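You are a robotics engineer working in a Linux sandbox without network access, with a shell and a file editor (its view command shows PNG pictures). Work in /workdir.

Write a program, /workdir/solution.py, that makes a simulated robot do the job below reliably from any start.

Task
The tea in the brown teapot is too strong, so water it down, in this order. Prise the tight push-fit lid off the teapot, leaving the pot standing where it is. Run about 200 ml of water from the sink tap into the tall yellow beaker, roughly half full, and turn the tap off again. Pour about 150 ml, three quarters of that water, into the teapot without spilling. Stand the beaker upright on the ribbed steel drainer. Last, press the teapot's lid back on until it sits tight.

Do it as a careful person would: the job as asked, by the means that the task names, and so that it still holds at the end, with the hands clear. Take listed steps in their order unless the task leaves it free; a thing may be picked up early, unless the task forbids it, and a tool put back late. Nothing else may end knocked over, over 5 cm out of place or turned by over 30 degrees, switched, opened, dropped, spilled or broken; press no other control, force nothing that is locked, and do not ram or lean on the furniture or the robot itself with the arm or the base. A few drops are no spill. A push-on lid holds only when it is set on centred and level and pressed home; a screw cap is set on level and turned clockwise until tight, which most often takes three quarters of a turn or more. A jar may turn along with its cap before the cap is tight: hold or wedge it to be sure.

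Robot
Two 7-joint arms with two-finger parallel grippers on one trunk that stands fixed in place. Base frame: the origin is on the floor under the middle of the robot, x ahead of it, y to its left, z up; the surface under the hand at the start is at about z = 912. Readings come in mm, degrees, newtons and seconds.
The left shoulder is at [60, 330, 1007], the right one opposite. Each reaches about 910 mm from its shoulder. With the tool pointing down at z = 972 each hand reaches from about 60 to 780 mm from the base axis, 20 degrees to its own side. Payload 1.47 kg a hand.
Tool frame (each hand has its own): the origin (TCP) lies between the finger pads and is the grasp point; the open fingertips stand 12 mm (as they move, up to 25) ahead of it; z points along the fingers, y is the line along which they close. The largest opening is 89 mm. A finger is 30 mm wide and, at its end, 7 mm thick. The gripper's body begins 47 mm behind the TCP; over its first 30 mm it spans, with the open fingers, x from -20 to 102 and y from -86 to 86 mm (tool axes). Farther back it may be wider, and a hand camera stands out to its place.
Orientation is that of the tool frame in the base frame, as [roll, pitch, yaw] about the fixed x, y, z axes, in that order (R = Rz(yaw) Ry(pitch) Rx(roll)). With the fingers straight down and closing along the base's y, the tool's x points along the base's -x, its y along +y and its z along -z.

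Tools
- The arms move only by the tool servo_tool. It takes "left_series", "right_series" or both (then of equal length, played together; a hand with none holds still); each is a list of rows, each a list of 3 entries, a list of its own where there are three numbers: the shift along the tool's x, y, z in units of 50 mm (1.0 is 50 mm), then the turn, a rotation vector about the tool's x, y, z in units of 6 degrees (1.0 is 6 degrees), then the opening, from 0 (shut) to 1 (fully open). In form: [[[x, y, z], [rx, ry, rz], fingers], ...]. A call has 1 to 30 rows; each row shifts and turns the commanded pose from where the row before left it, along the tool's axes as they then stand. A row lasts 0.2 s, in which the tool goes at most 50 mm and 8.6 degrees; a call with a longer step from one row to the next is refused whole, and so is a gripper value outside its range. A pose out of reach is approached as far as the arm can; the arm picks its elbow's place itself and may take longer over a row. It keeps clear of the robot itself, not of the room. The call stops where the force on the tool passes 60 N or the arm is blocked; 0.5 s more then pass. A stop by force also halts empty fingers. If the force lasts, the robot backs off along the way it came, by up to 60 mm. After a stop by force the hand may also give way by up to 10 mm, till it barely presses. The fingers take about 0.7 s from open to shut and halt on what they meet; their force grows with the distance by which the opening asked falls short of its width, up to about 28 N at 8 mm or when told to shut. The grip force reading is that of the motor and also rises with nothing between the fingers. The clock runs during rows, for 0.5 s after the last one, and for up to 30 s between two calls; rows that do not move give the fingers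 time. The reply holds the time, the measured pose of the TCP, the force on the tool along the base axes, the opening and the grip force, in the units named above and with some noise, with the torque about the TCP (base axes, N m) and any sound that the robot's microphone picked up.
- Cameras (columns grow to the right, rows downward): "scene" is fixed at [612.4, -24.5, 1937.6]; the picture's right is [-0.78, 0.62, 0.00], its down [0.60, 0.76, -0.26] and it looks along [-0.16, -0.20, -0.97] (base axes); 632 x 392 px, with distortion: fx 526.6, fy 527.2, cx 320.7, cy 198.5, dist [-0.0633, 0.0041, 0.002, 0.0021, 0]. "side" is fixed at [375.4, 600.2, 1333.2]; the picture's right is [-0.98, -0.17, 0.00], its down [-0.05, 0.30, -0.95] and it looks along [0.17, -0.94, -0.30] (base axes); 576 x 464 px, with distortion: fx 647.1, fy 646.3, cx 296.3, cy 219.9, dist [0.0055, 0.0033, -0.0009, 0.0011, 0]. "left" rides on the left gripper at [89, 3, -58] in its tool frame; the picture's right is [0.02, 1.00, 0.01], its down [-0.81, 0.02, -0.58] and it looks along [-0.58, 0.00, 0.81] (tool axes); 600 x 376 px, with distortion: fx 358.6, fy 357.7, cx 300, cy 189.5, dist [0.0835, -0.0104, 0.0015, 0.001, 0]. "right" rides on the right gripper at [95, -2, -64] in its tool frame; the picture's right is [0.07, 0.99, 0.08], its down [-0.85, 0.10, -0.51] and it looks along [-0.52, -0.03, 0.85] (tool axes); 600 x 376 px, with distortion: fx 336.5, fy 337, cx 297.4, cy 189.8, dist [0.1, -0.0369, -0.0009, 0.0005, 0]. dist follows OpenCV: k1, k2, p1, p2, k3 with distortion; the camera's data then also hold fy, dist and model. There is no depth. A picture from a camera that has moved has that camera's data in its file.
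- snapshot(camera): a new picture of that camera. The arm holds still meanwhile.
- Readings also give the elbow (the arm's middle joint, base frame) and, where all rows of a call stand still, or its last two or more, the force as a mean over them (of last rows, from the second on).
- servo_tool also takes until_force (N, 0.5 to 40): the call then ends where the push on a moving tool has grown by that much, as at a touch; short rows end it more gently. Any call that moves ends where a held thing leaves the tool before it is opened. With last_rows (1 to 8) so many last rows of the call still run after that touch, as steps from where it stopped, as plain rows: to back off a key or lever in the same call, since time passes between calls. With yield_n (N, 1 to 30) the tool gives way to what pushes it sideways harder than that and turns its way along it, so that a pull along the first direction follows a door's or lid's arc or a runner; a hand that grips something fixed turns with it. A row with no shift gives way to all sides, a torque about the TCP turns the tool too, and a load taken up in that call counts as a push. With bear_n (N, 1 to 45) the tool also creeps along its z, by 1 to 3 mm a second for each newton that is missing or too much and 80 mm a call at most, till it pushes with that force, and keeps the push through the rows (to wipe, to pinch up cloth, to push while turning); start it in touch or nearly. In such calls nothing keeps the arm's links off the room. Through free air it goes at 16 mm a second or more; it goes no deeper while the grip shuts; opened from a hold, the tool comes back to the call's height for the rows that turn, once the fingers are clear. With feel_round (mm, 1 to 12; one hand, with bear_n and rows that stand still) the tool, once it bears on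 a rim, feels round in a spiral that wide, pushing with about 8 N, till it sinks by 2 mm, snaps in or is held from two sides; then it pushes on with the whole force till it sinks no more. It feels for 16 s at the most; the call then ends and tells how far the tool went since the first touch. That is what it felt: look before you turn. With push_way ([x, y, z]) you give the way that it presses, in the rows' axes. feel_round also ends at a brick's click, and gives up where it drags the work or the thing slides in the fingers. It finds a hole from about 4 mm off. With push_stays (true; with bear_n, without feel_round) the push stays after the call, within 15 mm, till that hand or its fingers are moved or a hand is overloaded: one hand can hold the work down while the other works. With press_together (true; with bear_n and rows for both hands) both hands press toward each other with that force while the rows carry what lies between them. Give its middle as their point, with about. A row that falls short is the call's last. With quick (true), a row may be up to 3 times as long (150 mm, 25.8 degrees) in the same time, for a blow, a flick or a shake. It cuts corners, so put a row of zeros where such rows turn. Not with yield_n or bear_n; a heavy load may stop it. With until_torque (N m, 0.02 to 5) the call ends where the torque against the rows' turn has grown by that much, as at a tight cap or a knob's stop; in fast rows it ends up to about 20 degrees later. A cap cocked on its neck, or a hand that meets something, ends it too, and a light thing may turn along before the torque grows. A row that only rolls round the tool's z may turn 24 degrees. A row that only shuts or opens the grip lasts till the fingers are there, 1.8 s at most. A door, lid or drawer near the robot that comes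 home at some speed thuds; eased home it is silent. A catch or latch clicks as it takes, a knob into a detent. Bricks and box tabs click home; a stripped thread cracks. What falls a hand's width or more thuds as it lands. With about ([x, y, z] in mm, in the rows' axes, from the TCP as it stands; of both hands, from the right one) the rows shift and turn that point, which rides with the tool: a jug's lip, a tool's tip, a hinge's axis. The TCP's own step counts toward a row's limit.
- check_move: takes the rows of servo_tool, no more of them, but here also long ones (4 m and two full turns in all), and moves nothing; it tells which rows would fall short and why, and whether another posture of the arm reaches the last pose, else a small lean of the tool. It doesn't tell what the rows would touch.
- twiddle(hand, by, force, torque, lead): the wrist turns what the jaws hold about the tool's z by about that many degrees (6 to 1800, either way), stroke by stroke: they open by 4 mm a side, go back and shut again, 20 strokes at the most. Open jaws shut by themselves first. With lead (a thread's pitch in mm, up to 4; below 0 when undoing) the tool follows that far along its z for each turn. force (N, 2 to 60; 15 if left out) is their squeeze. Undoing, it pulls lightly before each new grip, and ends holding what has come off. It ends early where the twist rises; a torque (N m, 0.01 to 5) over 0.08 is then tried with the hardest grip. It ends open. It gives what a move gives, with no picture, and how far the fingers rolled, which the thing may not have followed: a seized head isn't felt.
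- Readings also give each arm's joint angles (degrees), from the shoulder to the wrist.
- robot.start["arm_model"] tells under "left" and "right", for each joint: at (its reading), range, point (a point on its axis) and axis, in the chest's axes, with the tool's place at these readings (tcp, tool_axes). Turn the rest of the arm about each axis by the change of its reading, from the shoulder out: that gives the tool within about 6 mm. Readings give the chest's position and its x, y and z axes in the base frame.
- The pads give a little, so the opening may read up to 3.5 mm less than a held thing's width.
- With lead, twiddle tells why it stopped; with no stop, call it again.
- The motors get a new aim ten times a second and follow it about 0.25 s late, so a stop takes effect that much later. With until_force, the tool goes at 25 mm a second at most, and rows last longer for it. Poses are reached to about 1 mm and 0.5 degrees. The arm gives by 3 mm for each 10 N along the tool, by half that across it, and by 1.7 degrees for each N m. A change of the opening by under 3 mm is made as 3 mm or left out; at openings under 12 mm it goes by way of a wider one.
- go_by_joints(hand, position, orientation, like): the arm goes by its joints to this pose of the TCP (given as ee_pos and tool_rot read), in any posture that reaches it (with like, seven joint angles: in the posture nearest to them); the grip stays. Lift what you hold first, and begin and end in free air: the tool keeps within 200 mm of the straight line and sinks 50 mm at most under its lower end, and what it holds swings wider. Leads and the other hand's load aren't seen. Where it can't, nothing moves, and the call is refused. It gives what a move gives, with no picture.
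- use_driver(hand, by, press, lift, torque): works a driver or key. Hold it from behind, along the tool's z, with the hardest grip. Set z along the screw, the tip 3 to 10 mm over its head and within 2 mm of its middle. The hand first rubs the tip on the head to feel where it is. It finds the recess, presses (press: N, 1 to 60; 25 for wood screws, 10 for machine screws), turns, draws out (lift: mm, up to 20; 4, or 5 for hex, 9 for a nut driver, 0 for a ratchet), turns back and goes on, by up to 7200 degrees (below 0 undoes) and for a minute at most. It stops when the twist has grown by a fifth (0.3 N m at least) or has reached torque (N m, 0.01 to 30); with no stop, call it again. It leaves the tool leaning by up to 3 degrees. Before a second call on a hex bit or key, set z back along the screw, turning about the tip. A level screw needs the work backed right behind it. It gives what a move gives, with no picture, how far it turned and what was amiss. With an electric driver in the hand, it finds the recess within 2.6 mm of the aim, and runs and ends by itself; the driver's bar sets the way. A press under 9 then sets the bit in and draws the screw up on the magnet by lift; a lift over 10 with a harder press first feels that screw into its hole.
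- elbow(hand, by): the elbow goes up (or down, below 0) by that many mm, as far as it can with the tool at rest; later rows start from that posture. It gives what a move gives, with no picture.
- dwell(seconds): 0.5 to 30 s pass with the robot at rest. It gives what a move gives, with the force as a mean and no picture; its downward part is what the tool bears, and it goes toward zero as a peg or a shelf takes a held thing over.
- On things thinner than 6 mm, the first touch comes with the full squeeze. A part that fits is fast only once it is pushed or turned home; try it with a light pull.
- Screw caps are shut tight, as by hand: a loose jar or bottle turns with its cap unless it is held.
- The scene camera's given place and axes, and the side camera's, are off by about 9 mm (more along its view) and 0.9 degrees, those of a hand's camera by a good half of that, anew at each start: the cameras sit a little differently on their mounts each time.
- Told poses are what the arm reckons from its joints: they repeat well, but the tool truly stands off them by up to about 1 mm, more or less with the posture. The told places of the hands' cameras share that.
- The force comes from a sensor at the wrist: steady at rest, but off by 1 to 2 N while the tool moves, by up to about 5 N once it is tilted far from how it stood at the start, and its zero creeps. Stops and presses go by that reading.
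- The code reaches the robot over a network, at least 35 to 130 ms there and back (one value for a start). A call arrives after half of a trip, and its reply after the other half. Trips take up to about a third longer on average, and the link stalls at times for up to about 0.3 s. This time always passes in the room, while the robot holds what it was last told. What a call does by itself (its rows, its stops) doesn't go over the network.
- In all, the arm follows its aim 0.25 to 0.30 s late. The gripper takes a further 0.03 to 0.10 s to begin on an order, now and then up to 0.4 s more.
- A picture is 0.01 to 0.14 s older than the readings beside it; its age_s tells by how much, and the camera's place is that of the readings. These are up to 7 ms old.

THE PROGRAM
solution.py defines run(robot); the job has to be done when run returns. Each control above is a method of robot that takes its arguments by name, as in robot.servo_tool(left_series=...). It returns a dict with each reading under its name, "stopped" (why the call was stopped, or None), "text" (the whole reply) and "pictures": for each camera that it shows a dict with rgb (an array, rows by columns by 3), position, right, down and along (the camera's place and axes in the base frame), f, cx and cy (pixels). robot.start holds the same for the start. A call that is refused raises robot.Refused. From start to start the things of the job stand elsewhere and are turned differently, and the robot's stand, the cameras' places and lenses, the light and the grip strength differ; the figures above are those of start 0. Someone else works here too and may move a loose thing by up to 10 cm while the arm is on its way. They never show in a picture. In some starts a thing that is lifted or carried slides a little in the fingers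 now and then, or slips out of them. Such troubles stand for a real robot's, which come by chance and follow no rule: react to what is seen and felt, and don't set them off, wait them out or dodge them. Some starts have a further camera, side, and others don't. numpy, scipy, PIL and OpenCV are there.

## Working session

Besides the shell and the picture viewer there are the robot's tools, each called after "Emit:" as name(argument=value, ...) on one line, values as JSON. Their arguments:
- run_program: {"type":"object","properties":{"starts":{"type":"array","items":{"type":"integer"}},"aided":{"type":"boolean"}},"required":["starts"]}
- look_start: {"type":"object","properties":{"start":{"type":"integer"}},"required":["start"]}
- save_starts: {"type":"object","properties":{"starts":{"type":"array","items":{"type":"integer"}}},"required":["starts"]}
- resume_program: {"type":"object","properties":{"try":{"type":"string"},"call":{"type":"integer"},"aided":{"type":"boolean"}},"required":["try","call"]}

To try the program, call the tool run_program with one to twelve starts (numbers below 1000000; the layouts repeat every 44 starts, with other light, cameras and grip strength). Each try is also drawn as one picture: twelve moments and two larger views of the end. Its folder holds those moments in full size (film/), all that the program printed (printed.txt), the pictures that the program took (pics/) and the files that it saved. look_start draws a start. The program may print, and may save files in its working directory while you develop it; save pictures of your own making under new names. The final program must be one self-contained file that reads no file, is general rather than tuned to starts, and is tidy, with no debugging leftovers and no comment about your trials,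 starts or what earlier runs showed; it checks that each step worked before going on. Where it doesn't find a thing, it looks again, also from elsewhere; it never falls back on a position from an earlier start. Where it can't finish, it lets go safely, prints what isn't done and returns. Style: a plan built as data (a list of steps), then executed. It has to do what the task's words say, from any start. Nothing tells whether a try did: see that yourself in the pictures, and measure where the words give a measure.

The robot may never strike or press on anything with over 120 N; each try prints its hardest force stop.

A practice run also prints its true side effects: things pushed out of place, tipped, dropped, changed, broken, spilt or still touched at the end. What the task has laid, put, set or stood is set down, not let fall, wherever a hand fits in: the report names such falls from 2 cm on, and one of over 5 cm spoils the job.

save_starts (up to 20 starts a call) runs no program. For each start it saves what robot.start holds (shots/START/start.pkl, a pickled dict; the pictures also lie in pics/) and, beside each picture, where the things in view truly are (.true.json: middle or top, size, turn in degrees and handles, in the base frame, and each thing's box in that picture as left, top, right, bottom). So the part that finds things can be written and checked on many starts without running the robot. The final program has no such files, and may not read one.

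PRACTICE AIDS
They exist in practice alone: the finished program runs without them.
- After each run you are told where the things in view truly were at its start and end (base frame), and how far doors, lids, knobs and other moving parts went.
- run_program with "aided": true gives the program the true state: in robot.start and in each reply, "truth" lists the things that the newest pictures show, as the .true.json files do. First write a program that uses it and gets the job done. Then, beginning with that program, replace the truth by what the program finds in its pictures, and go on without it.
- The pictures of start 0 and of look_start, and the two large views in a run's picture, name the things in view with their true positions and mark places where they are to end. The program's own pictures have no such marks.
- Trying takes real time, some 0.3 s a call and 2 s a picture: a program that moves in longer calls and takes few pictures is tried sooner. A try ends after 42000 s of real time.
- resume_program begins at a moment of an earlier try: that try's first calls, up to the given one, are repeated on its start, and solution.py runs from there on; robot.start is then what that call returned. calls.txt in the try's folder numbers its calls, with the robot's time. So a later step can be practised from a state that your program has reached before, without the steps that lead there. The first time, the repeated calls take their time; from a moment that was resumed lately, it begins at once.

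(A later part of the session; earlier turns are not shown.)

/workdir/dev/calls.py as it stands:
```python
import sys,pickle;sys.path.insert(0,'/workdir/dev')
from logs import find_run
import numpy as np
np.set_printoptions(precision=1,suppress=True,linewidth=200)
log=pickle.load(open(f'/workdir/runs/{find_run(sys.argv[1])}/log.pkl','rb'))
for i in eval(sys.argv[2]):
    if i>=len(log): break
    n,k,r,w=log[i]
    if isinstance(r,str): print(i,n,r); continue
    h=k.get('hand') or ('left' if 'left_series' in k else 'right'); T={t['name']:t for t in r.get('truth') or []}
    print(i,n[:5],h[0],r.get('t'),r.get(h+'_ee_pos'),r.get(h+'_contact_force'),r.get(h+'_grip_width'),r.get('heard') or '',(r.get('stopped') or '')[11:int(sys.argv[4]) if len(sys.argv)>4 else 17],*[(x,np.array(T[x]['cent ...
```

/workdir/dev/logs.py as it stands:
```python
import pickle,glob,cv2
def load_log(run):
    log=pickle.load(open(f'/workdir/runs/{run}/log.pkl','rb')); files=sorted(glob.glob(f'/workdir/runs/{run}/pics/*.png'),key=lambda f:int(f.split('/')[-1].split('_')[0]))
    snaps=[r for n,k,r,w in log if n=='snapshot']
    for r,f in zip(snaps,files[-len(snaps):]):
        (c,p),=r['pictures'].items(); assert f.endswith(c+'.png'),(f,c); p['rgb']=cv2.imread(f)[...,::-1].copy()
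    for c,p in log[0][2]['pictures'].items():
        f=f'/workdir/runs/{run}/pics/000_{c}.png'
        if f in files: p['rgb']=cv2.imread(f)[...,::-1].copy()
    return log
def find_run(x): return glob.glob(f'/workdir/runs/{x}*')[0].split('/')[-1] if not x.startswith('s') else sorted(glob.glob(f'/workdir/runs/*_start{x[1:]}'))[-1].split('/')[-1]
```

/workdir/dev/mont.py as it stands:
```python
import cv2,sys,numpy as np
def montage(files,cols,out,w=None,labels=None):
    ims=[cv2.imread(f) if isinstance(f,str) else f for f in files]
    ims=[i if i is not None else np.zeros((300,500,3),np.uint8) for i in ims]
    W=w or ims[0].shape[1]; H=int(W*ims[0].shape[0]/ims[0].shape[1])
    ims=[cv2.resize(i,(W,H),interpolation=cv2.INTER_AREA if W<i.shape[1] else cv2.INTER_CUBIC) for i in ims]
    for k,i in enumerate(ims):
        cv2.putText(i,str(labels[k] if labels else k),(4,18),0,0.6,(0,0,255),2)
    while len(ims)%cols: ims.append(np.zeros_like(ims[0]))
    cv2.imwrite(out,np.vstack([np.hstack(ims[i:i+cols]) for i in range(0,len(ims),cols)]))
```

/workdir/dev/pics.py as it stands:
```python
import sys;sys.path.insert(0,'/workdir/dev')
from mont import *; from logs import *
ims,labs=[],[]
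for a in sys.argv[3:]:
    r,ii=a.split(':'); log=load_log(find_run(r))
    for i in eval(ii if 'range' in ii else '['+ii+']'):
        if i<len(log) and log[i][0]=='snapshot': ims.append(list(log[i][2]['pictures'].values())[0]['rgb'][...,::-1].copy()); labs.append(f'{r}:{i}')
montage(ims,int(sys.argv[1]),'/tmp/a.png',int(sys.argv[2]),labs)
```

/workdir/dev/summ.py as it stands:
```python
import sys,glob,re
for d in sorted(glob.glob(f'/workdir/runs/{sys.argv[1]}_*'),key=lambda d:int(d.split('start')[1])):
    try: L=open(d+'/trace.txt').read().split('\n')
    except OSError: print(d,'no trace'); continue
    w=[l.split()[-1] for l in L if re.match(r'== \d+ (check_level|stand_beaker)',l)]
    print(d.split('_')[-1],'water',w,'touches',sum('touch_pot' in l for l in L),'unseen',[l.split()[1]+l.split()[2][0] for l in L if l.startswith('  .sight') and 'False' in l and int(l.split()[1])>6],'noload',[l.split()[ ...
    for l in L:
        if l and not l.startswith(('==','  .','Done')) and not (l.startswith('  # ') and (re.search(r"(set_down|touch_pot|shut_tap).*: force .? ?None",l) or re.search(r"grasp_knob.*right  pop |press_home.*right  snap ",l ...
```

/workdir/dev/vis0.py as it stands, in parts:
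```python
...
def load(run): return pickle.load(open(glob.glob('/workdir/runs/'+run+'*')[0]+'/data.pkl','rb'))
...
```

Emit:
run_program(starts=[3,36,39,4,6,7,8,9,10,11,12,13], aided=true)

```text
start 3: the program ran to its end; ended at 236 s after 141 calls; force stops 0; side effects: none; picture: runs/028_start3/film.png
truly, at the start (base frame, mm): teapot middle [527.0, -192.0, 960.0], turned 7.0 degrees; yellow beaker middle [547.0, -27.0, 962.0], turned -162.0 degrees; sink drainer top [619.0, -139.0, 899.0], turned -83.0 degrees; teapot lid middle [529.0, -191.0, 1035.0], turned 7.0 degrees; sink tap spout middle [747.0, 122.0, 1152.0], turned to -52.0 degrees (shut 0.0, open 60.0)
truly, at the end (base frame, mm): teapot middle [525.0, -192.0, 960.0], turned 7.0 degrees; yellow beaker middle [461.0, -19.0, 962.0], turned -167.0 degrees; sink drainer top [619.0, -139.0, 899.0], turned -83.0 degrees; teapot lid middle [527.0, -192.0, 1035.0], turned 37.0 degrees; dinner plate middle [646.0, -329.0, 1040.0], turned -84.0 degrees; dinner plate middle [650.0, -368.0, 1030.0], turned -83.0 degrees; steel side plate middle [655.0, -408.0, 1019.0], turned -83.0 degrees; dinner plate middle [660.0, -454.0, 1039.0], turned -84.0 degrees; hand wash bottle cap middle [773.0, 397.0, 1147.0], turned -77.0 degrees
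truly, parts that move: sink tap spout turns from 0 (shut) to 60 (open) degrees: -52 at the start, -52 to -52 on the way, -52 at the end; sink tap lever turns from 0 (shut) to 40 (open) degrees: 0 at the start, 0 to 6 on the way, -0 at the end

start 36: the program ran to its end; ended at 340 s after 215 calls; force stops 1, the hardest at 211 N; side effects: none; picture: runs/028_start36/film.png
truly, at the start (base frame, mm): teapot middle [510.0, -299.0, 976.0], turned 174.0 degrees; yellow beaker middle [720.0, -270.0, 978.0], turned 170.0 degrees; sink drainer top [581.0, -266.0, 915.0], turned -96.0 degrees; teapot lid middle [507.0, -299.0, 1051.0], turned 174.0 degrees; dinner plate middle [567.0, -456.0, 1056.0], turned -96.0 degrees; dinner plate middle [563.0, -496.0, 1046.0], turned -96.0 degrees; steel side plate middle [559.0, -535.0, 1035.0], turned -96.0 degrees
truly, at the end (base frame, mm): teapot middle [507.0, -299.0, 976.0], turned 174.0 degrees; yellow beaker middle [648.0, -129.0, 978.0], turned -156.0 degrees; sink drainer top [581.0, -266.0, 915.0], turned -96.0 degrees; teapot lid middle [504.0, -299.0, 1051.0], turned 174.0 degrees; dinner plate middle [567.0, -456.0, 1056.0], turned -96.0 degrees; dinner plate middle [563.0, -496.0, 1046.0], turned -96.0 degrees; steel side plate middle [559.0, -535.0, 1035.0], turned -96.0 degrees; dinner plate middle [554.0, -582.0, 1055.0], turned -96.0 degrees
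truly, parts that move: sink tap spout turns from 0 (shut) to 60 (open) degrees: -52 at the start, -52 to -52 on the way, -52 at the end; sink tap lever turns from 0 (shut) to 40 (open) degrees: 0 at the start, 0 to 5.8 on the way, -0 at the end

start 39: the program ran to its end; ended at 309 s after 190 calls; force stops 0; side effects: none; picture: runs/028_start39/film.png
truly, at the start (base frame, mm): teapot middle [612.0, -104.0, 975.0], turned -77.0 degrees; yellow beaker middle [439.0, -42.0, 976.0], turned -141.0 degrees; sink drainer top [531.0, -205.0, 914.0], turned -95.0 degrees; dinner plate middle [520.0, -396.0, 1055.0], turned -95.0 degrees; teapot lid middle [613.0, -106.0, 1050.0], turned -77.0 degrees; dinner plate middle [517.0, -435.0, 1044.0], turned -95.0 degrees; steel side plate middle [514.0, -475.0, 1034.0], turned -95.0 degrees; sink tap spout middle [708.0, 27.0, 1167.0], turned to -52.0 degrees (shut 0.0, open 60.0); dinner plate middle [510.0, -521.0, 1054.0], turned -95.0 degrees
truly, at the end (base frame, mm): teapot middle [612.0, -102.0, 975.0], turned -77.0 degrees; yellow beaker middle [424.0, -60.0, 976.0], turned -153.0 degrees; sink drainer top [531.0, -205.0, 914.0], turned -95.0 degrees; dinner plate middle [520.0, -396.0, 1055.0], turned -95.0 degrees; dinner plate middle [517.0, -435.0, 1044.0], turned -95.0 degrees; steel side plate middle [514.0, -475.0, 1034.0], turned -95.0 degrees; dinner plate middle [510.0, -521.0, 1054.0], turned -95.0 degrees; teapot lid middle [612.0, -105.0, 1050.0], turned -77.0 degrees
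truly, parts that move: sink tap spout turns from 0 (shut) to 60 (open) degrees: -52 at the start, -52 to -52 on the way, -52 at the end; sink tap lever turns from 0 (shut) to 40 (open) degrees: 0 at the start, 0 to 6.2 on the way, -0 at the end

start 4: the program ran to its end; ended at 251 s after 153 calls; force stops 0; side effects: none; picture: runs/028_start4/film.png
truly, at the start (base frame, mm): teapot middle [577.0, -98.0, 970.0], turned 13.0 degrees; yellow beaker middle [455.0, 54.0, 971.0], turned 79.0 degrees; teapot lid middle [579.0, -97.0, 1045.0], turned 13.0 degrees; sink tap spout middle [777.0, 144.0, 1162.0], turned to -52.0 degrees (shut 0.0, open 60.0)
truly, at the end (base frame, mm): teapot middle [575.0, -83.0, 970.0], turned 12.0 degrees; yellow beaker middle [478.0, 19.0, 971.0], turned 93.0 degrees; dinner plate middle [653.0, -301.0, 1050.0], turned -87.0 degrees; dinner plate middle [655.0, -341.0, 1040.0], turned -86.0 degrees; dinner plate middle [661.0, -427.0, 1049.0], turned -86.0 degrees; steel side plate middle [658.0, -381.0, 1029.0], turned -86.0 degrees; teapot lid middle [577.0, -83.0, 1045.0], turned 43.0 degrees; steel side plate middle [663.0, -460.0, 1013.0], turned -86.0 degrees
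truly, parts that move: sink tap spout turns from 0 (shut) to 60 (open) degrees: -52 at the start, -52 to -52 on the way, -52 at the end; sink tap lever turns from 0 (shut) to 40 (open) degrees: 0 at the start, 0 to 5.3 on the way, -0 at the end

start 6: the program ran to its end; ended at 308 s after 187 calls; force stops 0; side effects: none; picture: runs/028_start6/film.png
truly, at the start (base frame, mm): teapot middle [511.0, -134.0, 974.0], turned 3.0 degrees; yellow beaker middle [711.0, 32.0, 975.0], turned -129.0 degrees; sink drainer top [626.0, -121.0, 913.0], turned -86.0 degrees; teapot lid middle [513.0, -134.0, 1049.0], turned 3.0 degrees; dinner plate middle [645.0, -311.0, 1054.0], turned -86.0 degrees; dinner plate middle [648.0, -351.0, 1043.0], turned -86.0 degrees; steel side plate middle [651.0, -390.0, 1033.0], turned -86.0 degrees; dinner plate middle [654.0, -436.0, 1053.0], turned -86.0 degrees
truly, at the end (base frame, mm): teapot middle [510.0, -137.0, 974.0], turned 5.0 degrees; yellow beaker middle [642.0, 20.0, 975.0], turned -144.0 degrees; sink drainer top [626.0, -121.0, 913.0], turned -86.0 degrees; teapot lid middle [512.0, -137.0, 1049.0], turned 3.0 degrees; dinner plate middle [645.0, -311.0, 1054.0], turned -86.0 degrees; dinner plate middle [648.0, -351.0, 1043.0], turned -86.0 degrees; dinner plate middle [654.0, -436.0, 1053.0], turned -86.0 degrees; steel side plate middle [651.0, -390.0, 1033.0], turned -86.0 degrees
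truly, parts that move: sink tap spout turns from 0 (shut) to 60 (open) degrees: -52 at the start, -52 to -52 on the way, -52 at the end; sink tap lever turns from 0 (shut) to 40 (open) degrees: 0 at the start, 0 to 5.2 on the way, -0 at the end

start 7: the program ran to its end; ended at 316 s after 186 calls; force stops 0; side effects: none; picture: runs/028_start7/film.png
truly, at the start (base frame, mm): teapot middle [677.0, -203.0, 974.0], turned -179.0 degrees; yellow beaker middle [582.0, -26.0, 975.0], turned 76.0 degrees; sink drainer top [629.0, -204.0, 913.0], turned -90.0 degrees; sink tap spout middle [786.0, 41.0, 1166.0], turned to -52.0 degrees (shut 0.0, open 60.0); dinner plate middle [634.0, -395.0, 1054.0], turned -90.0 degrees; teapot lid middle [674.0, -203.0, 1049.0], turned -179.0 degrees; dinner plate middle [634.0, -435.0, 1043.0], turned -90.0 degrees
truly, at the end (base frame, mm): teapot middle [677.0, -202.0, 974.0], turned -179.0 degrees; yellow beaker middle [733.0, -62.0, 975.0], turned 103.0 degrees; sink drainer top [629.0, -204.0, 913.0], turned -90.0 degrees; dinner plate middle [634.0, -395.0, 1054.0], turned -90.0 degrees; dinner plate middle [634.0, -435.0, 1043.0], turned -90.0 degrees; steel side plate middle [634.0, -475.0, 1033.0], turned -90.0 degrees; dinner plate middle [635.0, -521.0, 1053.0], turned -90.0 degrees; teapot lid middle [675.0, -203.0, 1048.0], turned -179.0 degrees
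truly, parts that move: sink tap spout turns from 0 (shut) to 60 (open) degrees: -52 at the start, -52 to -52 on the way, -52 at the end; sink tap lever turns from 0 (shut) to 40 (open) degrees: 0 at the start, 0 to 4.9 on the way, -0 at the end

start 8: the program ran to its end; ended at 103 s after 70 calls; force stops 0; side effects: teapot/cap is still touched; picture: runs/028_start8/film.png
truly, at the start (base frame, mm): teapot middle [598.0, -81.0, 960.0], turned -95.0 degrees; yellow beaker middle [392.0, -8.0, 961.0], turned 42.0 degrees; sink drainer top [583.0, -151.0, 899.0], turned -85.0 degrees; teapot lid middle [597.0, -83.0, 1035.0], turned -95.0 degrees; sink tap spout middle [718.0, 107.0, 1152.0], turned to -52.0 degrees (shut 0.0, open 60.0); dinner plate middle [605.0, -341.0, 1040.0], turned -85.0 degrees; dinner plate middle [608.0, -381.0, 1030.0], turned -85.0 degrees; steel side plate middle [612.0, -420.0, 1019.0], turned -85.0 degrees; washing up liquid bottle cap middle [770.0, 290.0, 1142.0], turned -45.0 degrees
truly, at the end (base frame, mm): teapot middle [598.0, -81.0, 960.0], turned -95.0 degrees; yellow beaker middle [392.0, -8.0, 961.0], turned 42.0 degrees; sink drainer top [583.0, -151.0, 899.0], turned -85.0 degrees; teapot lid middle [382.0, -338.0, 1274.0], turned -141.0 degrees; dinner plate middle [605.0, -341.0, 1040.0], turned -85.0 degrees; dinner plate middle [608.0, -381.0, 1030.0], turned -85.0 degrees; steel side plate middle [612.0, -420.0, 1019.0], turned -85.0 degrees; dinner plate middle [616.0, -466.0, 1039.0], turned -85.0 degrees; steel side plate middle [619.0, -500.0, 1003.0], turned -85.0 degrees; washing up liquid bottle cap middle [770.0, 290.0, 1142.0], turned -45.0 degrees; hand wash bottle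 cap middle [771.0, 410.0, 1147.0], turned -85.0 degrees; sink tap spout middle [718.0, 107.0, 1152.0], turned to -52.0 degrees (shut 0.0, open 60.0)
truly, parts that move: sink tap spout turns from 0 (shut) to 60 (open) degrees: -52 at the start, -52 to -52 on the way, -52 at the end; sink tap lever turns from 0 (shut) to 40 (open) degrees: 0 at the start, 0 to 0 on the way, 0 at the end

start 9: the program ran to its end; ended at 220 s after 139 calls; force stops 0; side effects: spilled 20 ml or g; yellow cup was dropped, not set down; something was spilt; yellow beaker was let fall 28 cm into its place; picture: runs/028_start9/film.png
truly, at the start (base frame, mm): teapot middle [689.0, -138.0, 964.0], turned 7.0 degrees; yellow beaker middle [471.0, -55.0, 965.0], turned -120.0 degrees; sink drainer top [648.0, -160.0, 902.0], turned -91.0 degrees; sink tap spout middle [810.0, 83.0, 1156.0], turned to -52.0 degrees (shut 0.0, open 60.0); teapot lid middle [691.0, -138.0, 1039.0], turned 7.0 degrees
truly, at the end (base frame, mm): teapot middle [688.0, -138.0, 964.0], turned 7.0 degrees; yellow beaker middle [576.0, 146.0, 807.0], turned 59.0 degrees; sink drainer top [648.0, -160.0, 902.0], turned -91.0 degrees; dinner plate middle [650.0, -351.0, 1044.0], turned -91.0 degrees; dinner plate middle [649.0, -391.0, 1033.0], turned -91.0 degrees; dinner plate middle [648.0, -477.0, 1043.0], turned -91.0 degrees; steel side plate middle [649.0, -430.0, 1023.0], turned -91.0 degrees; teapot lid middle [502.0, -214.0, 919.0], turned -25.0 degrees
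truly, parts that move: sink tap spout turns from 0 (shut) to 60 (open) degrees: -52 at the start, -52 to -51.4 on the way, -51.7 at the end; sink tap lever turns from 0 (shut) to 40 (open) degrees: 0 at the start, 0 to 5.7 on the way, -0 at the end

start 10: the program ran to its end; ended at 283 s after 176 calls; force stops 0; side effects: none; picture: runs/028_start10/film.png
truly, at the start (base frame, mm): teapot middle [579.0, -227.0, 964.0], turned 177.0 degrees; yellow beaker middle [418.0, -70.0, 965.0], turned -71.0 degrees; sink drainer top [559.0, -209.0, 902.0], turned -89.0 degrees; sink tap spout middle [712.0, 39.0, 1156.0], turned to -52.0 degrees (shut 0.0, open 60.0); teapot lid middle [577.0, -227.0, 1039.0], turned 177.0 degrees; dinner plate middle [567.0, -400.0, 1044.0], turned -89.0 degrees; dinner plate middle [568.0, -440.0, 1033.0], turned -89.0 degrees; steel side plate middle [569.0, -479.0, 1023.0], turned -89.0 degrees; washing up liquid bottle cap middle [764.0, 190.0, 1145.0], turned -121.0 degrees; dinner plate middle [570.0, -526.0, 1043.0], turned -89.0 degrees
truly, at the end (base frame, mm): teapot middle [578.0, -227.0, 964.0], turned 177.0 degrees; yellow beaker middle [413.0, -70.0, 965.0], turned -63.0 degrees; sink drainer top [559.0, -209.0, 902.0], turned -89.0 degrees; dinner plate middle [567.0, -400.0, 1044.0], turned -89.0 degrees; dinner plate middle [568.0, -440.0, 1033.0], turned -89.0 degrees; teapot lid middle [576.0, -227.0, 1039.0], turned 179.0 degrees; steel side plate middle [569.0, -479.0, 1023.0], turned -89.0 degrees; dinner plate middle [570.0, -526.0, 1043.0], turned -89.0 degrees; hand wash bottle cap middle [774.0, 315.0, 1151.0], turned -119.0 degrees; red dish cloth middle [564.0, 601.0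, 1013.0], its own corners [[477.0, 678.0, 1018.0], [505.0, 510.0, 1004.0], [637.0, 521.0, 996.0], [610.0, 703.0, 1002.0]], 100% lying open; washing up liquid bottle cap middle [764.0, 190.0, 1145.0], turned -121.0 degrees
truly, parts that move: sink tap spout turns from 0 (shut) to 60 (open) degrees: -52 at the start, -52 to -52 on the way, -52 at the end; sink tap lever turns from 0 (shut) to 40 (open) degrees: 0 at the start, 0 to 6.4 on the way, -0 at the end

start 11: the program ran to its end; ended at 264 s after 154 calls; force stops 0; side effects: none; picture: runs/028_start11/film.png
truly, at the start (base frame, mm): teapot middle [572.0, -236.0, 975.0], turned -168.0 degrees; yellow beaker middle [580.0, -54.0, 977.0], turned 33.0 degrees; sink drainer top [588.0, -214.0, 914.0], turned -89.0 degrees; sink tap spout middle [741.0, 34.0, 1168.0], turned to -52.0 degrees (shut 0.0, open 60.0); teapot lid middle [570.0, -236.0, 1050.0], turned -168.0 degrees
truly, at the end (base frame, mm): teapot middle [575.0, -239.0, 975.0], turned -169.0 degrees; yellow beaker middle [615.0, -75.0, 977.0], turned 30.0 degrees; sink drainer top [588.0, -214.0, 914.0], turned -89.0 degrees; dinner plate middle [597.0, -405.0, 1056.0], turned -89.0 degrees; teapot lid middle [573.0, -240.0, 1050.0], turned -139.0 degrees; dinner plate middle [598.0, -445.0, 1045.0], turned -89.0 degrees; steel side plate middle [598.0, -485.0, 1035.0], turned -89.0 degrees; dinner plate middle [599.0, -531.0, 1055.0], turned -89.0 degrees; red dish cloth middle [593.0, 596.0, 1025.0], its own corners [[505.0, 673.0, 1030.0], [534.0, 505.0, 1016.0], [665.0, 516.0, 1008.0], [638.0, 697.0, 1014.0]], 100% lying open
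truly, parts that move: sink tap spout turns from 0 (shut) to 60 (open) degrees: -52 at the start, -52 to -52 on the way, -52 at the end; sink tap lever turns from 0 (shut) to 40 (open) degrees: 0 at the start, 0 to 3.9 on the way, 1.8 at the end

start 12: the program ran to its end; ended at 357 s after 214 calls; force stops 0; side effects: none; picture: runs/028_start12/film.png
truly, at the start (base frame, mm): teapot middle [510.0, -140.0, 974.0], turned 122.0 degrees; yellow beaker middle [731.0, -36.0, 975.0], turned 157.0 degrees; sink drainer top [598.0, -198.0, 913.0], turned -91.0 degrees; teapot lid middle [509.0, -138.0, 1049.0], turned 122.0 degrees; dinner plate middle [600.0, -389.0, 1054.0], turned -91.0 degrees; dinner plate middle [599.0, -429.0, 1043.0], turned -91.0 degrees; steel side plate middle [598.0, -468.0, 1033.0], turned -91.0 degrees; dinner plate middle [597.0, -515.0, 1053.0], turned -91.0 degrees
truly, at the end (base frame, mm): teapot middle [513.0, -144.0, 974.0], turned 122.0 degrees; yellow beaker middle [678.0, -58.0, 975.0], turned 120.0 degrees; sink drainer top [598.0, -198.0, 913.0], turned -91.0 degrees; dinner plate middle [600.0, -389.0, 1054.0], turned -91.0 degrees; dinner plate middle [599.0, -429.0, 1043.0], turned -91.0 degrees; teapot lid middle [511.0, -142.0, 1049.0], turned 122.0 degrees; steel side plate middle [598.0, -468.0, 1033.0], turned -91.0 degrees; dinner plate middle [597.0, -515.0, 1053.0], turned -91.0 degrees
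truly, parts that move: sink tap spout turns from 0 (shut) to 60 (open) degrees: -52 at the start, -52 to -52 on the way, -52 at the end; sink tap lever turns from 0 (shut) to 40 (open) degrees: 0 at the start, 0 to 4.5 on the way, -0 at the end

start 13: the program ran to its end; ended at 226 s after 138 calls; force stops 0; side effects: none; picture: runs/028_start13/film.png
truly, at the start (base frame, mm): teapot middle [574.0, -180.0, 960.0], turned -10.0 degrees; yellow beaker middle [634.0, -24.0, 961.0], turned 136.0 degrees; teapot lid middle [576.0, -180.0, 1035.0], turned -10.0 degrees; dinner plate middle [610.0, -362.0, 1040.0], turned -93.0 degrees; dinner plate middle [608.0, -402.0, 1030.0], turned -93.0 degrees; sink tap spout middle [781.0, 67.0, 1152.0], turned to -52.0 degrees (shut 0.0, open 60.0); steel side plate middle [606.0, -442.0, 1019.0], turned -93.0 degrees; dinner plate middle [604.0, -488.0, 1039.0], turned -93.0 degrees
truly, at the end (base frame, mm): teapot middle [574.0, -182.0, 960.0], turned -10.0 degrees; yellow beaker middle [672.0, -32.0, 961.0], turned 134.0 degrees; dinner plate middle [610.0, -362.0, 1040.0], turned -93.0 degrees; dinner plate middle [608.0, -402.0, 1030.0], turned -93.0 degrees; teapot lid middle [576.0, -182.0, 1035.0], turned -10.0 degrees; steel side plate middle [606.0, -442.0, 1019.0], turned -93.0 degrees; dinner plate middle [604.0, -488.0, 1039.0], turned -93.0 degrees; steel side plate middle [603.0, -521.0, 1003.0], turned -93.0 degrees
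truly, parts that move: sink tap spout turns from 0 (shut) to 60 (open) degrees: -52 at the start, -52 to -52 on the way, -52 at the end; sink tap lever turns from 0 (shut) to 40 (open) degrees: 0 at the start, 0 to 5.3 on the way, -0 at the end
```

```bash
cd /workdir && python dev/summ.py 028
```

```text
start3 water ['198', '44'] touches 1 unseen [] noload [] nogauge 0
start4 water ['193', '36'] touches 1 unseen [] noload [] nogauge 0
start6 water ['202', '49'] touches 20 unseen [] noload ['138l'] nogauge 0
        #drift 13 right [ 60.2   2.4 -26.8 118.2  39.5  -5.3 -36.5] [ 46.5   2.3 -12.9 118.6  37.5  -5.9 -34.8]
start7 water ['199', '44'] touches 20 unseen [] noload ['138l'] nogauge 0
start8 water [] touches 0 unseen [] noload [] nogauge 0
      prise the lid off the teapot: the lid did not come to stand on the drainer
      prise the lid off the teapot: the lid did not come to stand on the drainer
      prise the lid off the teapot: the lid did not come to stand on the drainer
      prise the lid off the teapot: the lid did not come to stand on the drainer
      prise the lid off the teapot: the lid did not come to stand on the drainer
      set the lid down: the lid did not come to stand on the drainer
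      set the lid down: the lid did not come to stand on the drainer
      Not done: prise the lid off the teapot; run 200 ml of water into the beaker and turn the tap off; pour three quarters of the water into the teapot; stand the beaker on th
start9 water ['199'] touches 0 unseen ['102b', '104b', '106b', '112b', '114b', '116b', '122b', '124b', '126b', '132b', '134b', '138b'] noload [] nogauge 0
      run 200 ml of water into the beaker and turn the tap off: the beaker is not where it was
        # 96 ['reach'] servo_tool left stopped in row 8 (left hand): the held thing left the tool; the commanded pose is now the measured one thud [-9.9, 12.7, 1.0]
      pour three quarters of the water into the teapot: the beaker slipped out of the fingers
      pour three quarters of the water into the teapot: the beaker was not found standing on the drainer
      pour three quarters of the water into the teapot: the beaker was not found standing on the drainer
      pour three quarters of the water into the teapot: the beaker was not found standing on the drainer
      pour three quarters of the water into the teapot: the beaker is not where it was
      Not done: pour three quarters of the water into the teapot; stand the beaker on the drainer; press the lid back on
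start10 water ['201', '59'] touches 20 unseen [] noload [] nogauge 0
        #drift 101 left [   6.7   29.2   48.1   86.5   89.2    2.9 -112.1] [  17.9   24.9   31.2   86.8   93.4    9.7 -109.2]
start11 water ['217', '69'] touches 1 unseen [] noload [] nogauge 0
        #posture 18 [ 52.6  27.2 -68.9  59.1  26.7 108.4 -15.2] [50.5, 25.4, -63.7, 59.0, 23.7, 107.7, -13.5]
        #posture 38 [-67.2 -15.   81.1 132.  -51.9 -44.5  50.3] [-72.9, -24.2, 82.0, 129.9, -54.2, -51.3, 59.8]
        #posture 128 [-66.4  -2.1 104.6  78.6 -78.7   9.9  69.4] [-60.8, -3.1, 98.0, 78.8, -76.2, 9.1, 68.5]
start12 water ['221', '55'] touches 21 unseen [] noload ['202l'] nogauge 0
      press the lid back on: the lid does not sit tight
start13 water ['197', '53'] touches 1 unseen ['8b'] noload [] nogauge 0
        #drift 105 left [ -17.1   35.9   75.5   96.3   75.4   -4.7 -109.1] [ -13.3   31.1   68.3   94.4   88.    -0.2 -117.2]
        # 134 ['touch_pot'] servo_tool right stopped in row 6 (right hand): force l snap [0.1, 0.5, -0.9]
start36 water ['194', '37'] touches 21 unseen [] noload ['203l'] nogauge 0
        # 136 ['reach'] go_by_joints left stopped (left hand): the force on the tool passed its limit at 211 N (the readings are from after the stop); t None [0.2, 0.3, -1.2]
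        #posture 136 [-57.7  16.7   7.4  64.3  62.1  60.7  -9.6] [-61.8, 10.1, 19.3, 67.3, 49.1, 52.5, -2.5]
      press the lid back on: the lid does not sit tight
start39 water ['201', '59'] touches 22 unseen [] noload ['178l'] nogauge 0
        # 144 ['touch_pot'] servo_tool right stopped in row 9 (right hand): force l snap [-0.2, 0.2, 0.6]
        # 145 ['touch_pot'] servo_tool right  pop [-1.1, 0.1, -0.7]
        # 176 ['press_home'] servo_tool right stopped in row 8 (right hand): the arm was blocked; the commanded pose is now the measured one None [-0.6, 0.5, 1.0]
      press the lid back on: the lid does not sit tight
```

```bash
cd /workdir && ls -ld --time-style=full-iso runs/02[4-8]*/film.png | cut -c30-; ls -l --time-style=full-iso solution.py; python dev/calls.py s36 "range(130,141)" "yellow beaker" 60; grep -E "^  .(load|reach|sight) (2[6-9]|3[0-9]) |# 3" runs/028_start8/trace.txt | cut -c1-160;  python dev/calls.py s8 "range(26,34)" "teapot lid" 60
```

```text
612 1970-01-01 00:00:00.000000000 +0000 runs/024_start17/film.png
963 1970-01-01 00:00:00.000000000 +0000 runs/025_start17/film.png
239 1970-01-01 00:00:00.000000000 +0000 runs/026_start17/film.png
425 1970-01-01 00:00:00.000000000 +0000 runs/027_start17/film.png
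436 1970-01-01 00:00:00.000000000 +0000 runs/028_start10/film.png
776 1970-01-01 00:00:00.000000000 +0000 runs/028_start11/film.png
369 1970-01-01 00:00:00.000000000 +0000 runs/028_start12/film.png
513 1970-01-01 00:00:00.000000000 +0000 runs/028_start13/film.png
716 1970-01-01 00:00:00.000000000 +0000 runs/028_start3/film.png
307 1970-01-01 00:00:00.000000000 +0000 runs/028_start36/film.png
040 1970-01-01 00:00:00.000000000 +0000 runs/028_start39/film.png
376 1970-01-01 00:00:00.000000000 +0000 runs/028_start4/film.png
464 1970-01-01 00:00:00.000000000 +0000 runs/028_start6/film.png
299 1970-01-01 00:00:00.000000000 +0000 runs/028_start7/film.png
986 1970-01-01 00:00:00.000000000 +0000 runs/028_start8/film.png
793 1970-01-01 00:00:00.000000000 +0000 runs/028_start9/film.png
-rw-r--r-- 1 agent agent 92035 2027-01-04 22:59:36.882781678 +0000 solution.py
130 servo l 214.8 [647.0, -132.7, 988.3] [0.5, 0.2, 1.0] 65.6  row 14 (left hand): the force on the tool changed ('yellow beaker', [648, -130, 978], 1)
131 servo l 216.4 [647.0, -132.7, 988.4] [0.3, 0.7, 1.0] 88.8   ('yellow beaker', [648, -129, 978], 0)
132 servo l 218.6 [631.4, -114.1, 1133.5] [0.5, 0.9, 0.9] 88.8   ('yellow beaker', [648, -129, 978], 0)
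133 snaps r None None None None   ('yellow beaker', [648, -129, 978], 0)
134 go_by l 220.5 [693.4, -128.3, 1169.0] [0.3, 1.0, -0.1] 88.8   ('yellow beaker', [648, -129, 978], 0)
135 go_by l 222.7 [635.5, 413.7, 1537.0] [0.2, 0.7, -0.5] 88.8   ('yellow beaker', [648, -129, 978], 0)
136 go_by l 224.5 [593.4, 701.0, 1399.3] [0.2, 0.3, -1.2] 88.8  ft hand): the force on the tool passed its limit  ('yellow beaker', [648, -129, 978], 0)
137 servo l 227.5 [375.0, 342.0, 1318.7] [0.3, 0.4, -0.2] 88.8   ('yellow beaker', [648, -129, 978], 0)
138 servo r 229.2 [471.0, -315.9, 1159.3] [-0.2, 0.2, -0.2] 88.8   ('yellow beaker', [648, -129, 978], 0)
139 snaps r None None None None   ('yellow beaker', [648, -129, 978], 0)
140 servo r 231.1 [454.3, -152.4, 1180.4] [0.1, 0.3, -0.2] 88.8   ('yellow beaker', [648, -129, 978], 0)
  .sight 27 teapot right True [597.6 -82.2 902.1] stand 2 (array([-0.2,  1.1,  3.1]), 0)
  .reach 28 right [ 451. -190.  902.   20.]
  .load 29 lid 1 True [-11.6  -1.5  42.7] 167.2 lean 1.1 (array([ 0.1,  1.1, -0.5]), 2)
  .load 31 lid 1 True [-2.1 -1.5 29.7] 171.3 lean 4.1 (array([ 4.9,  1.1, 15.3]), 15)
  # 32 ['set_down'] servo_tool right stopped in row 10 (right hand): force  None [0.4, 0.3, -0.4]
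  .reach 34 right [ 451. -190.  902.   20.]
  .load 35 lid 1 True [ 1.8 -0.6 24.7] 173.9 lean 2.6 (array([ 8.3,  1.2, 21.3]), 18)
  .load 37 lid 1 True [ 3.1 -0.3 23.7] 175.0 lean 1.8 (array([ 9.8,  0.9, 22.2]), 18)
  # 38 ['set_down'] servo_tool right stopped in row 3 (right hand): force l None [0.4, 0.4, -0.3]
26 servo r 47.7 [598.8, -81.6, 1165.0] [0.5, -0.1, -0.3] 24.8   ('teapot lid', [598, -83, 1137], 0)
27 snaps r None None None None   ('teapot lid', [598, -83, 1137], 0)
28 servo r 50.1 [451.6, -189.2, 1104.7] [0.4, 0.3, -0.5] 24.4   ('teapot lid', [449, -190, 1078], 2)
29 snaps r None None None None   ('teapot lid', [449, -190, 1078], 2)
30 servo r 52.2 [452.2, -189.2, 970.8] [0.1, 0.6, -0.6] 24.4   ('teapot lid', [450, -188, 943], 14)
31 snaps r None None None None   ('teapot lid', [450, -188, 943], 15)
32 servo r 54.9 [450.6, -191.5, 953.3] [0.4, 0.3, -0.4] 24.4  row 10 (right hand): the force on the tool change ('teapot lid', [447, -191, 926], 14)
33 servo r 56.9 [450.4, -191.5, 1087.7] [0.3, 0.1, -0.3] 24.0   ('teapot lid', [447, -190, 1059], 18)
```

```bash
cd /workdir && python dev/pics.py 3 500 s8:29,31,35 && cp /tmp/a.png /tmp/b.png; ls runs/028_start36/film
```

```text
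00_0s.png
01_21s.png
02_47s.png
03_66s.png
04_82s.png
05_107s.png
06_129s.png
07_165s.png
08_198s.png
09_233s.png
10_292s.png
11_340s.png
```

View /tmp/b.png

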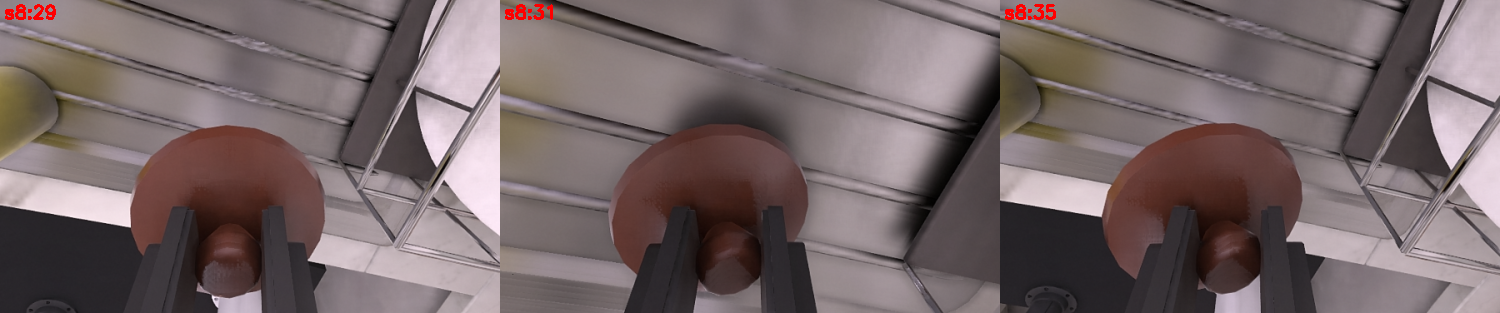

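View /workdir/runs/028_start36/film.png

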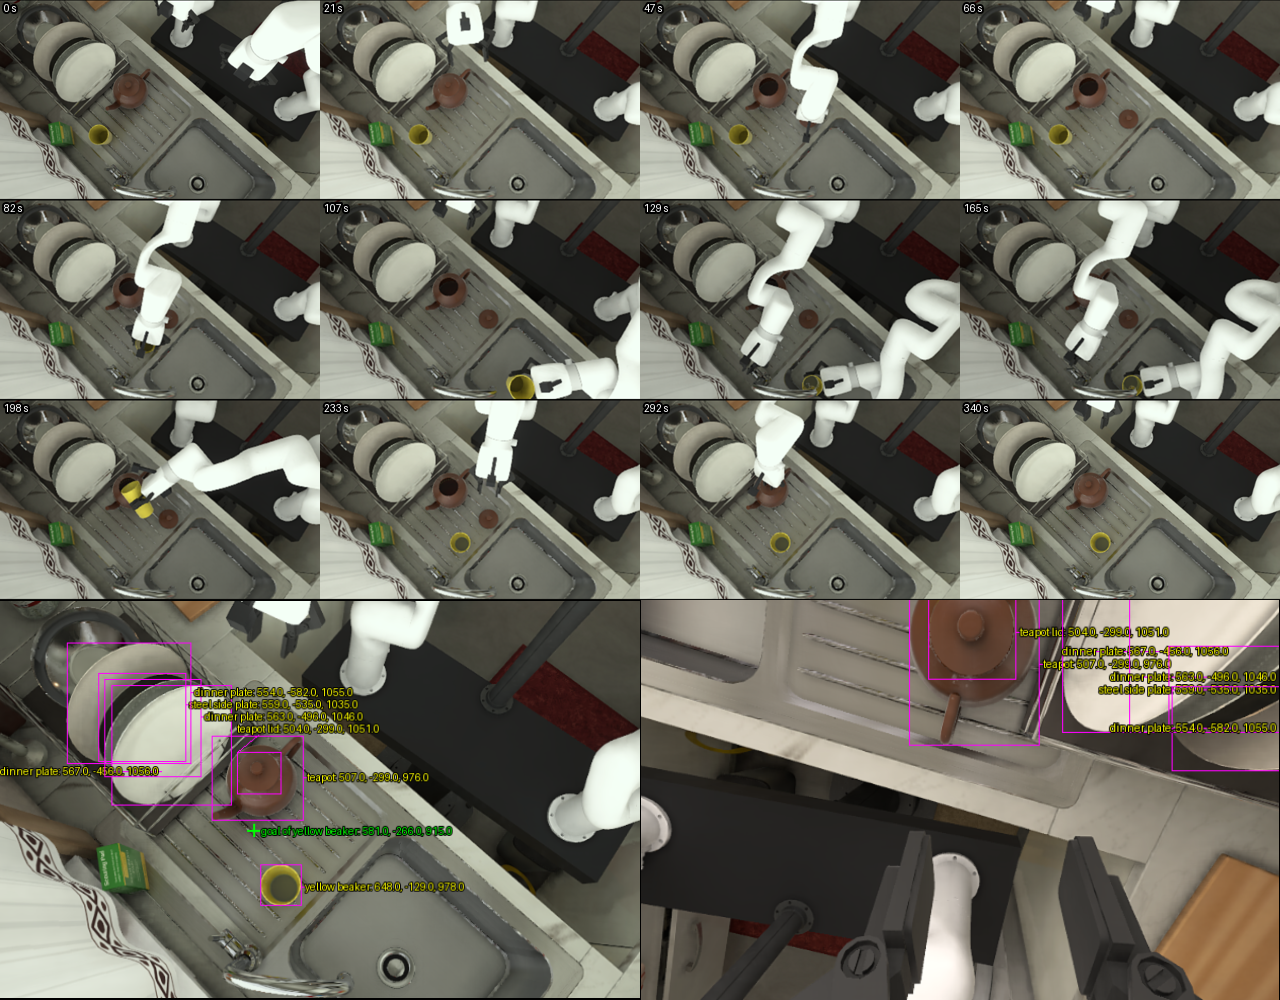

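```bash
cd /workdir && sed -n '/pick_beaker_up/,/slipped/p' runs/028_start9/trace.txt | grep -v "gauge" | cut -c1-150 | head -48 | awk 'NR<22 || NR>27';  python dev/calls.py s9 "list(range(42,48))+list(range(93,98))" "yellow beaker" 40; python - <<'EOF'
import pickle
log=pickle.load(open('/workdir/runs/028_start9/log.pkl','rb'))
print([t for t in log[0][2]['truth'] if 'drainer' in t['name']][:1])
EOF
```

```text
== 35 pick_beaker_up 55.7 water 0
  .sight 38 beaker left True [471.4 -54.5 902.3] stand 0 (array([ 0.4,  0.5, -0.2]), 0)
  .reach 39 left [-105.   15.]
  .sight 40 beaker left True [471.1 -54.8 902.8] stand 0 (array([0.1, 0.2, 0.3]), 0)
  .sight 42 beaker left True [557.5 -73.4 902.7] stand 4 (array([0.5, 0.6, 0.2]), 0)
run 200 ml of water into the beaker and turn the tap off: the beaker is not where it was
== 42 pick_beaker_up 68.0 water 0
  .sight 45 beaker left True [557.7 -73.7 902.7] stand 4 (array([0.7, 0.3, 0.2]), 0)
  .reach 46 left [-60.  15.]
  .sight 47 beaker left True [557.8 -73.8 902.6] stand 4 (array([0.8, 0.2, 0.1]), 0)
  .sight 49 beaker left True [557.8 -73.8 902.6] stand 4 (array([0.8, 0.2, 0.1]), 0)
  .sight 51 beaker left True [557.9 -73.9 902.4] stand 4 (array([ 0.9,  0.1, -0.1]), 0)
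== 53 hold_under_tap 80.1 water 0
  .load 54 beaker 1 True [-75.4  -0.5  21.1] 105.1 lean 0.3 (array([ 1.7, -0.7, -0.3]), 0)
== 56 run_water 86.6 water 0
  .reach 58 right [10. 38.]
  .load 69 beaker 1 True [-75.7  -0.2  20.9] 105.0 lean 0.2 (array([ 1.4, -0.1, -0.2]), 0)
  .load 71 beaker 1 True [-75.7  -0.2  20.7] 105.0 lean 0.3 (array([ 1.3, -0. , -0.2]), 0)
  .load 73 beaker 1 True [-75.6  -0.2  20.9] 105.1 lean 0.2 (array([ 1.4, -0.1, -0.2]), 0)
  .load 75 beaker 1 True [-75.7  -0.2  20.9] 105.0 lean 0.2 (array([ 1.4, -0.1, -0.3]), 0)
  .load 77 beaker 1 True [-75.6  -0.2  20.9] 105.0 lean 0.2 (array([ 1.4, -0.1, -0.3]), 0)
  .sight 93 teapot right True [ 691.5 -138.9  902.6] stand 2 (array([ 1.2, -1.2, -0.4]), 0)
  # 96 ['reach'] servo_tool left stopped in row 8 (left hand): the held thing left the tool; the commanded pose is now the measured one thud [-9.9, 12
pour three quarters of the water into the teapot: the beaker slipped out of the fingers
== 97 pick_beaker_up 160.6 water 199
  .sight 102 beaker left False [ 703.8  157.1 1055.1] stand None (array([140.5,   9.7, 308.6]), 5)
  .sight 104 beaker left False [ 703.8  157.1 1055.1] stand None (array([127.5,   9.7, 308.6]), 5)
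  .sight 106 beaker left False [553.3 117.7 902.6] stand None (array([-17.7, -24.3, 156.1]), 5)
pour three quarters of the water into the teapot: the beaker was not found standing on the drainer
== 110 pick_beaker_up 177.8 water 199
  .sight 112 beaker left False [ 703.8  157.1 1055.1] stand None (array([132.5,  13.7, 308.6]), 5)
  .sight 114 beaker left False [ 703.8  157.1 1055.1] stand None (array([135.5,  11.7, 308.6]), 5)
  .sight 116 beaker left False [553.3 117.7 902.6] stand None (array([-10.7, -20.3, 156.1]), 5)
pour three quarters of the water into the teapot: the beaker was not found standing on the drainer
== 120 pick_beaker_up 191.0 water 199
  .sight 122 beaker left False [ 703.8  157.1 1055.1] stand None (array([118.5,  15.7, 308.6]), 5)
  .sight 124 beaker left False [ 703.8  157.1 1055.1] stand None (array([127.5,  23.7, 308.6]), 5)
  .sight 126 beaker left False [560.3 117.7 902.6] stand None (array([-22.7, -27.3, 156.1]), 6)
pour three quarters of the water into the teapot: the beaker was not found standing on the drainer
== 130 pick_beaker_up 205.3 water 199
  .sight 132 beaker left False [ 703.8  157.1 1055.1] stand None (array([127.5,  11.7, 310.6]), 0)
  .sight 134 beaker left False [ 703.8  157.1 1055.1] stand None (array([127.5,  11.7, 310.6]), 0)
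42 snaps r None None None None   ('yellow beaker', [557, -74, 965], 0)
43 servo l 70.1 [487.9, 10.3, 1148.8] [0.4, -0.4, 0.2] 88.7   ('yellow beaker', [557, -74, 965], 0)
44 servo l 72.2 [504.9, 19.5, 1111.6] [0.3, -0.4, -0.2] 88.7   ('yellow beaker', [557, -74, 965], 0)
45 snaps r None None None None   ('yellow beaker', [557, -74, 965], 0)
46 servo l 73.4 [524.3, -14.7, 1108.7] [0.6, -0.3, -0.4] 88.7   ('yellow beaker', [557, -74, 965], 0)
47 snaps r None None None None   ('yellow beaker', [557, -74, 965], 0)
93 snaps r None None None None   ('yellow beaker', [770, 184, 934], 0)
94 servo r 152.7 [381.0, -338.7, 1304.3] [0.4, 0.2, -0.4] 88.7   ('yellow beaker', [770, 185, 934], 0)
95 servo l 156.0 [709.5, 228.2, 1130.1] [0.6, -0.3, -3.2] 69.2   ('yellow beaker', [709, 228, 1114], 0)
96 servo l 158.8 [702.9, 158.0, 1133.5] [-9.9, 12.7, 1.0] 48.8 thud row 8 (left hand): the held t ('yellow beaker', [583, 143, 809], 5)
97 servo l 160.6 [702.6, 143.2, 1131.7] [0.5, -0.1, -0.6] 88.7   ('yellow beaker', [579, 160, 810], 6)
[{'name': 'sink drainer', 'top': [648.0, -160.0, 902.0], 'size': [395.0, 400.0], 'yaw': -91.0}]
```

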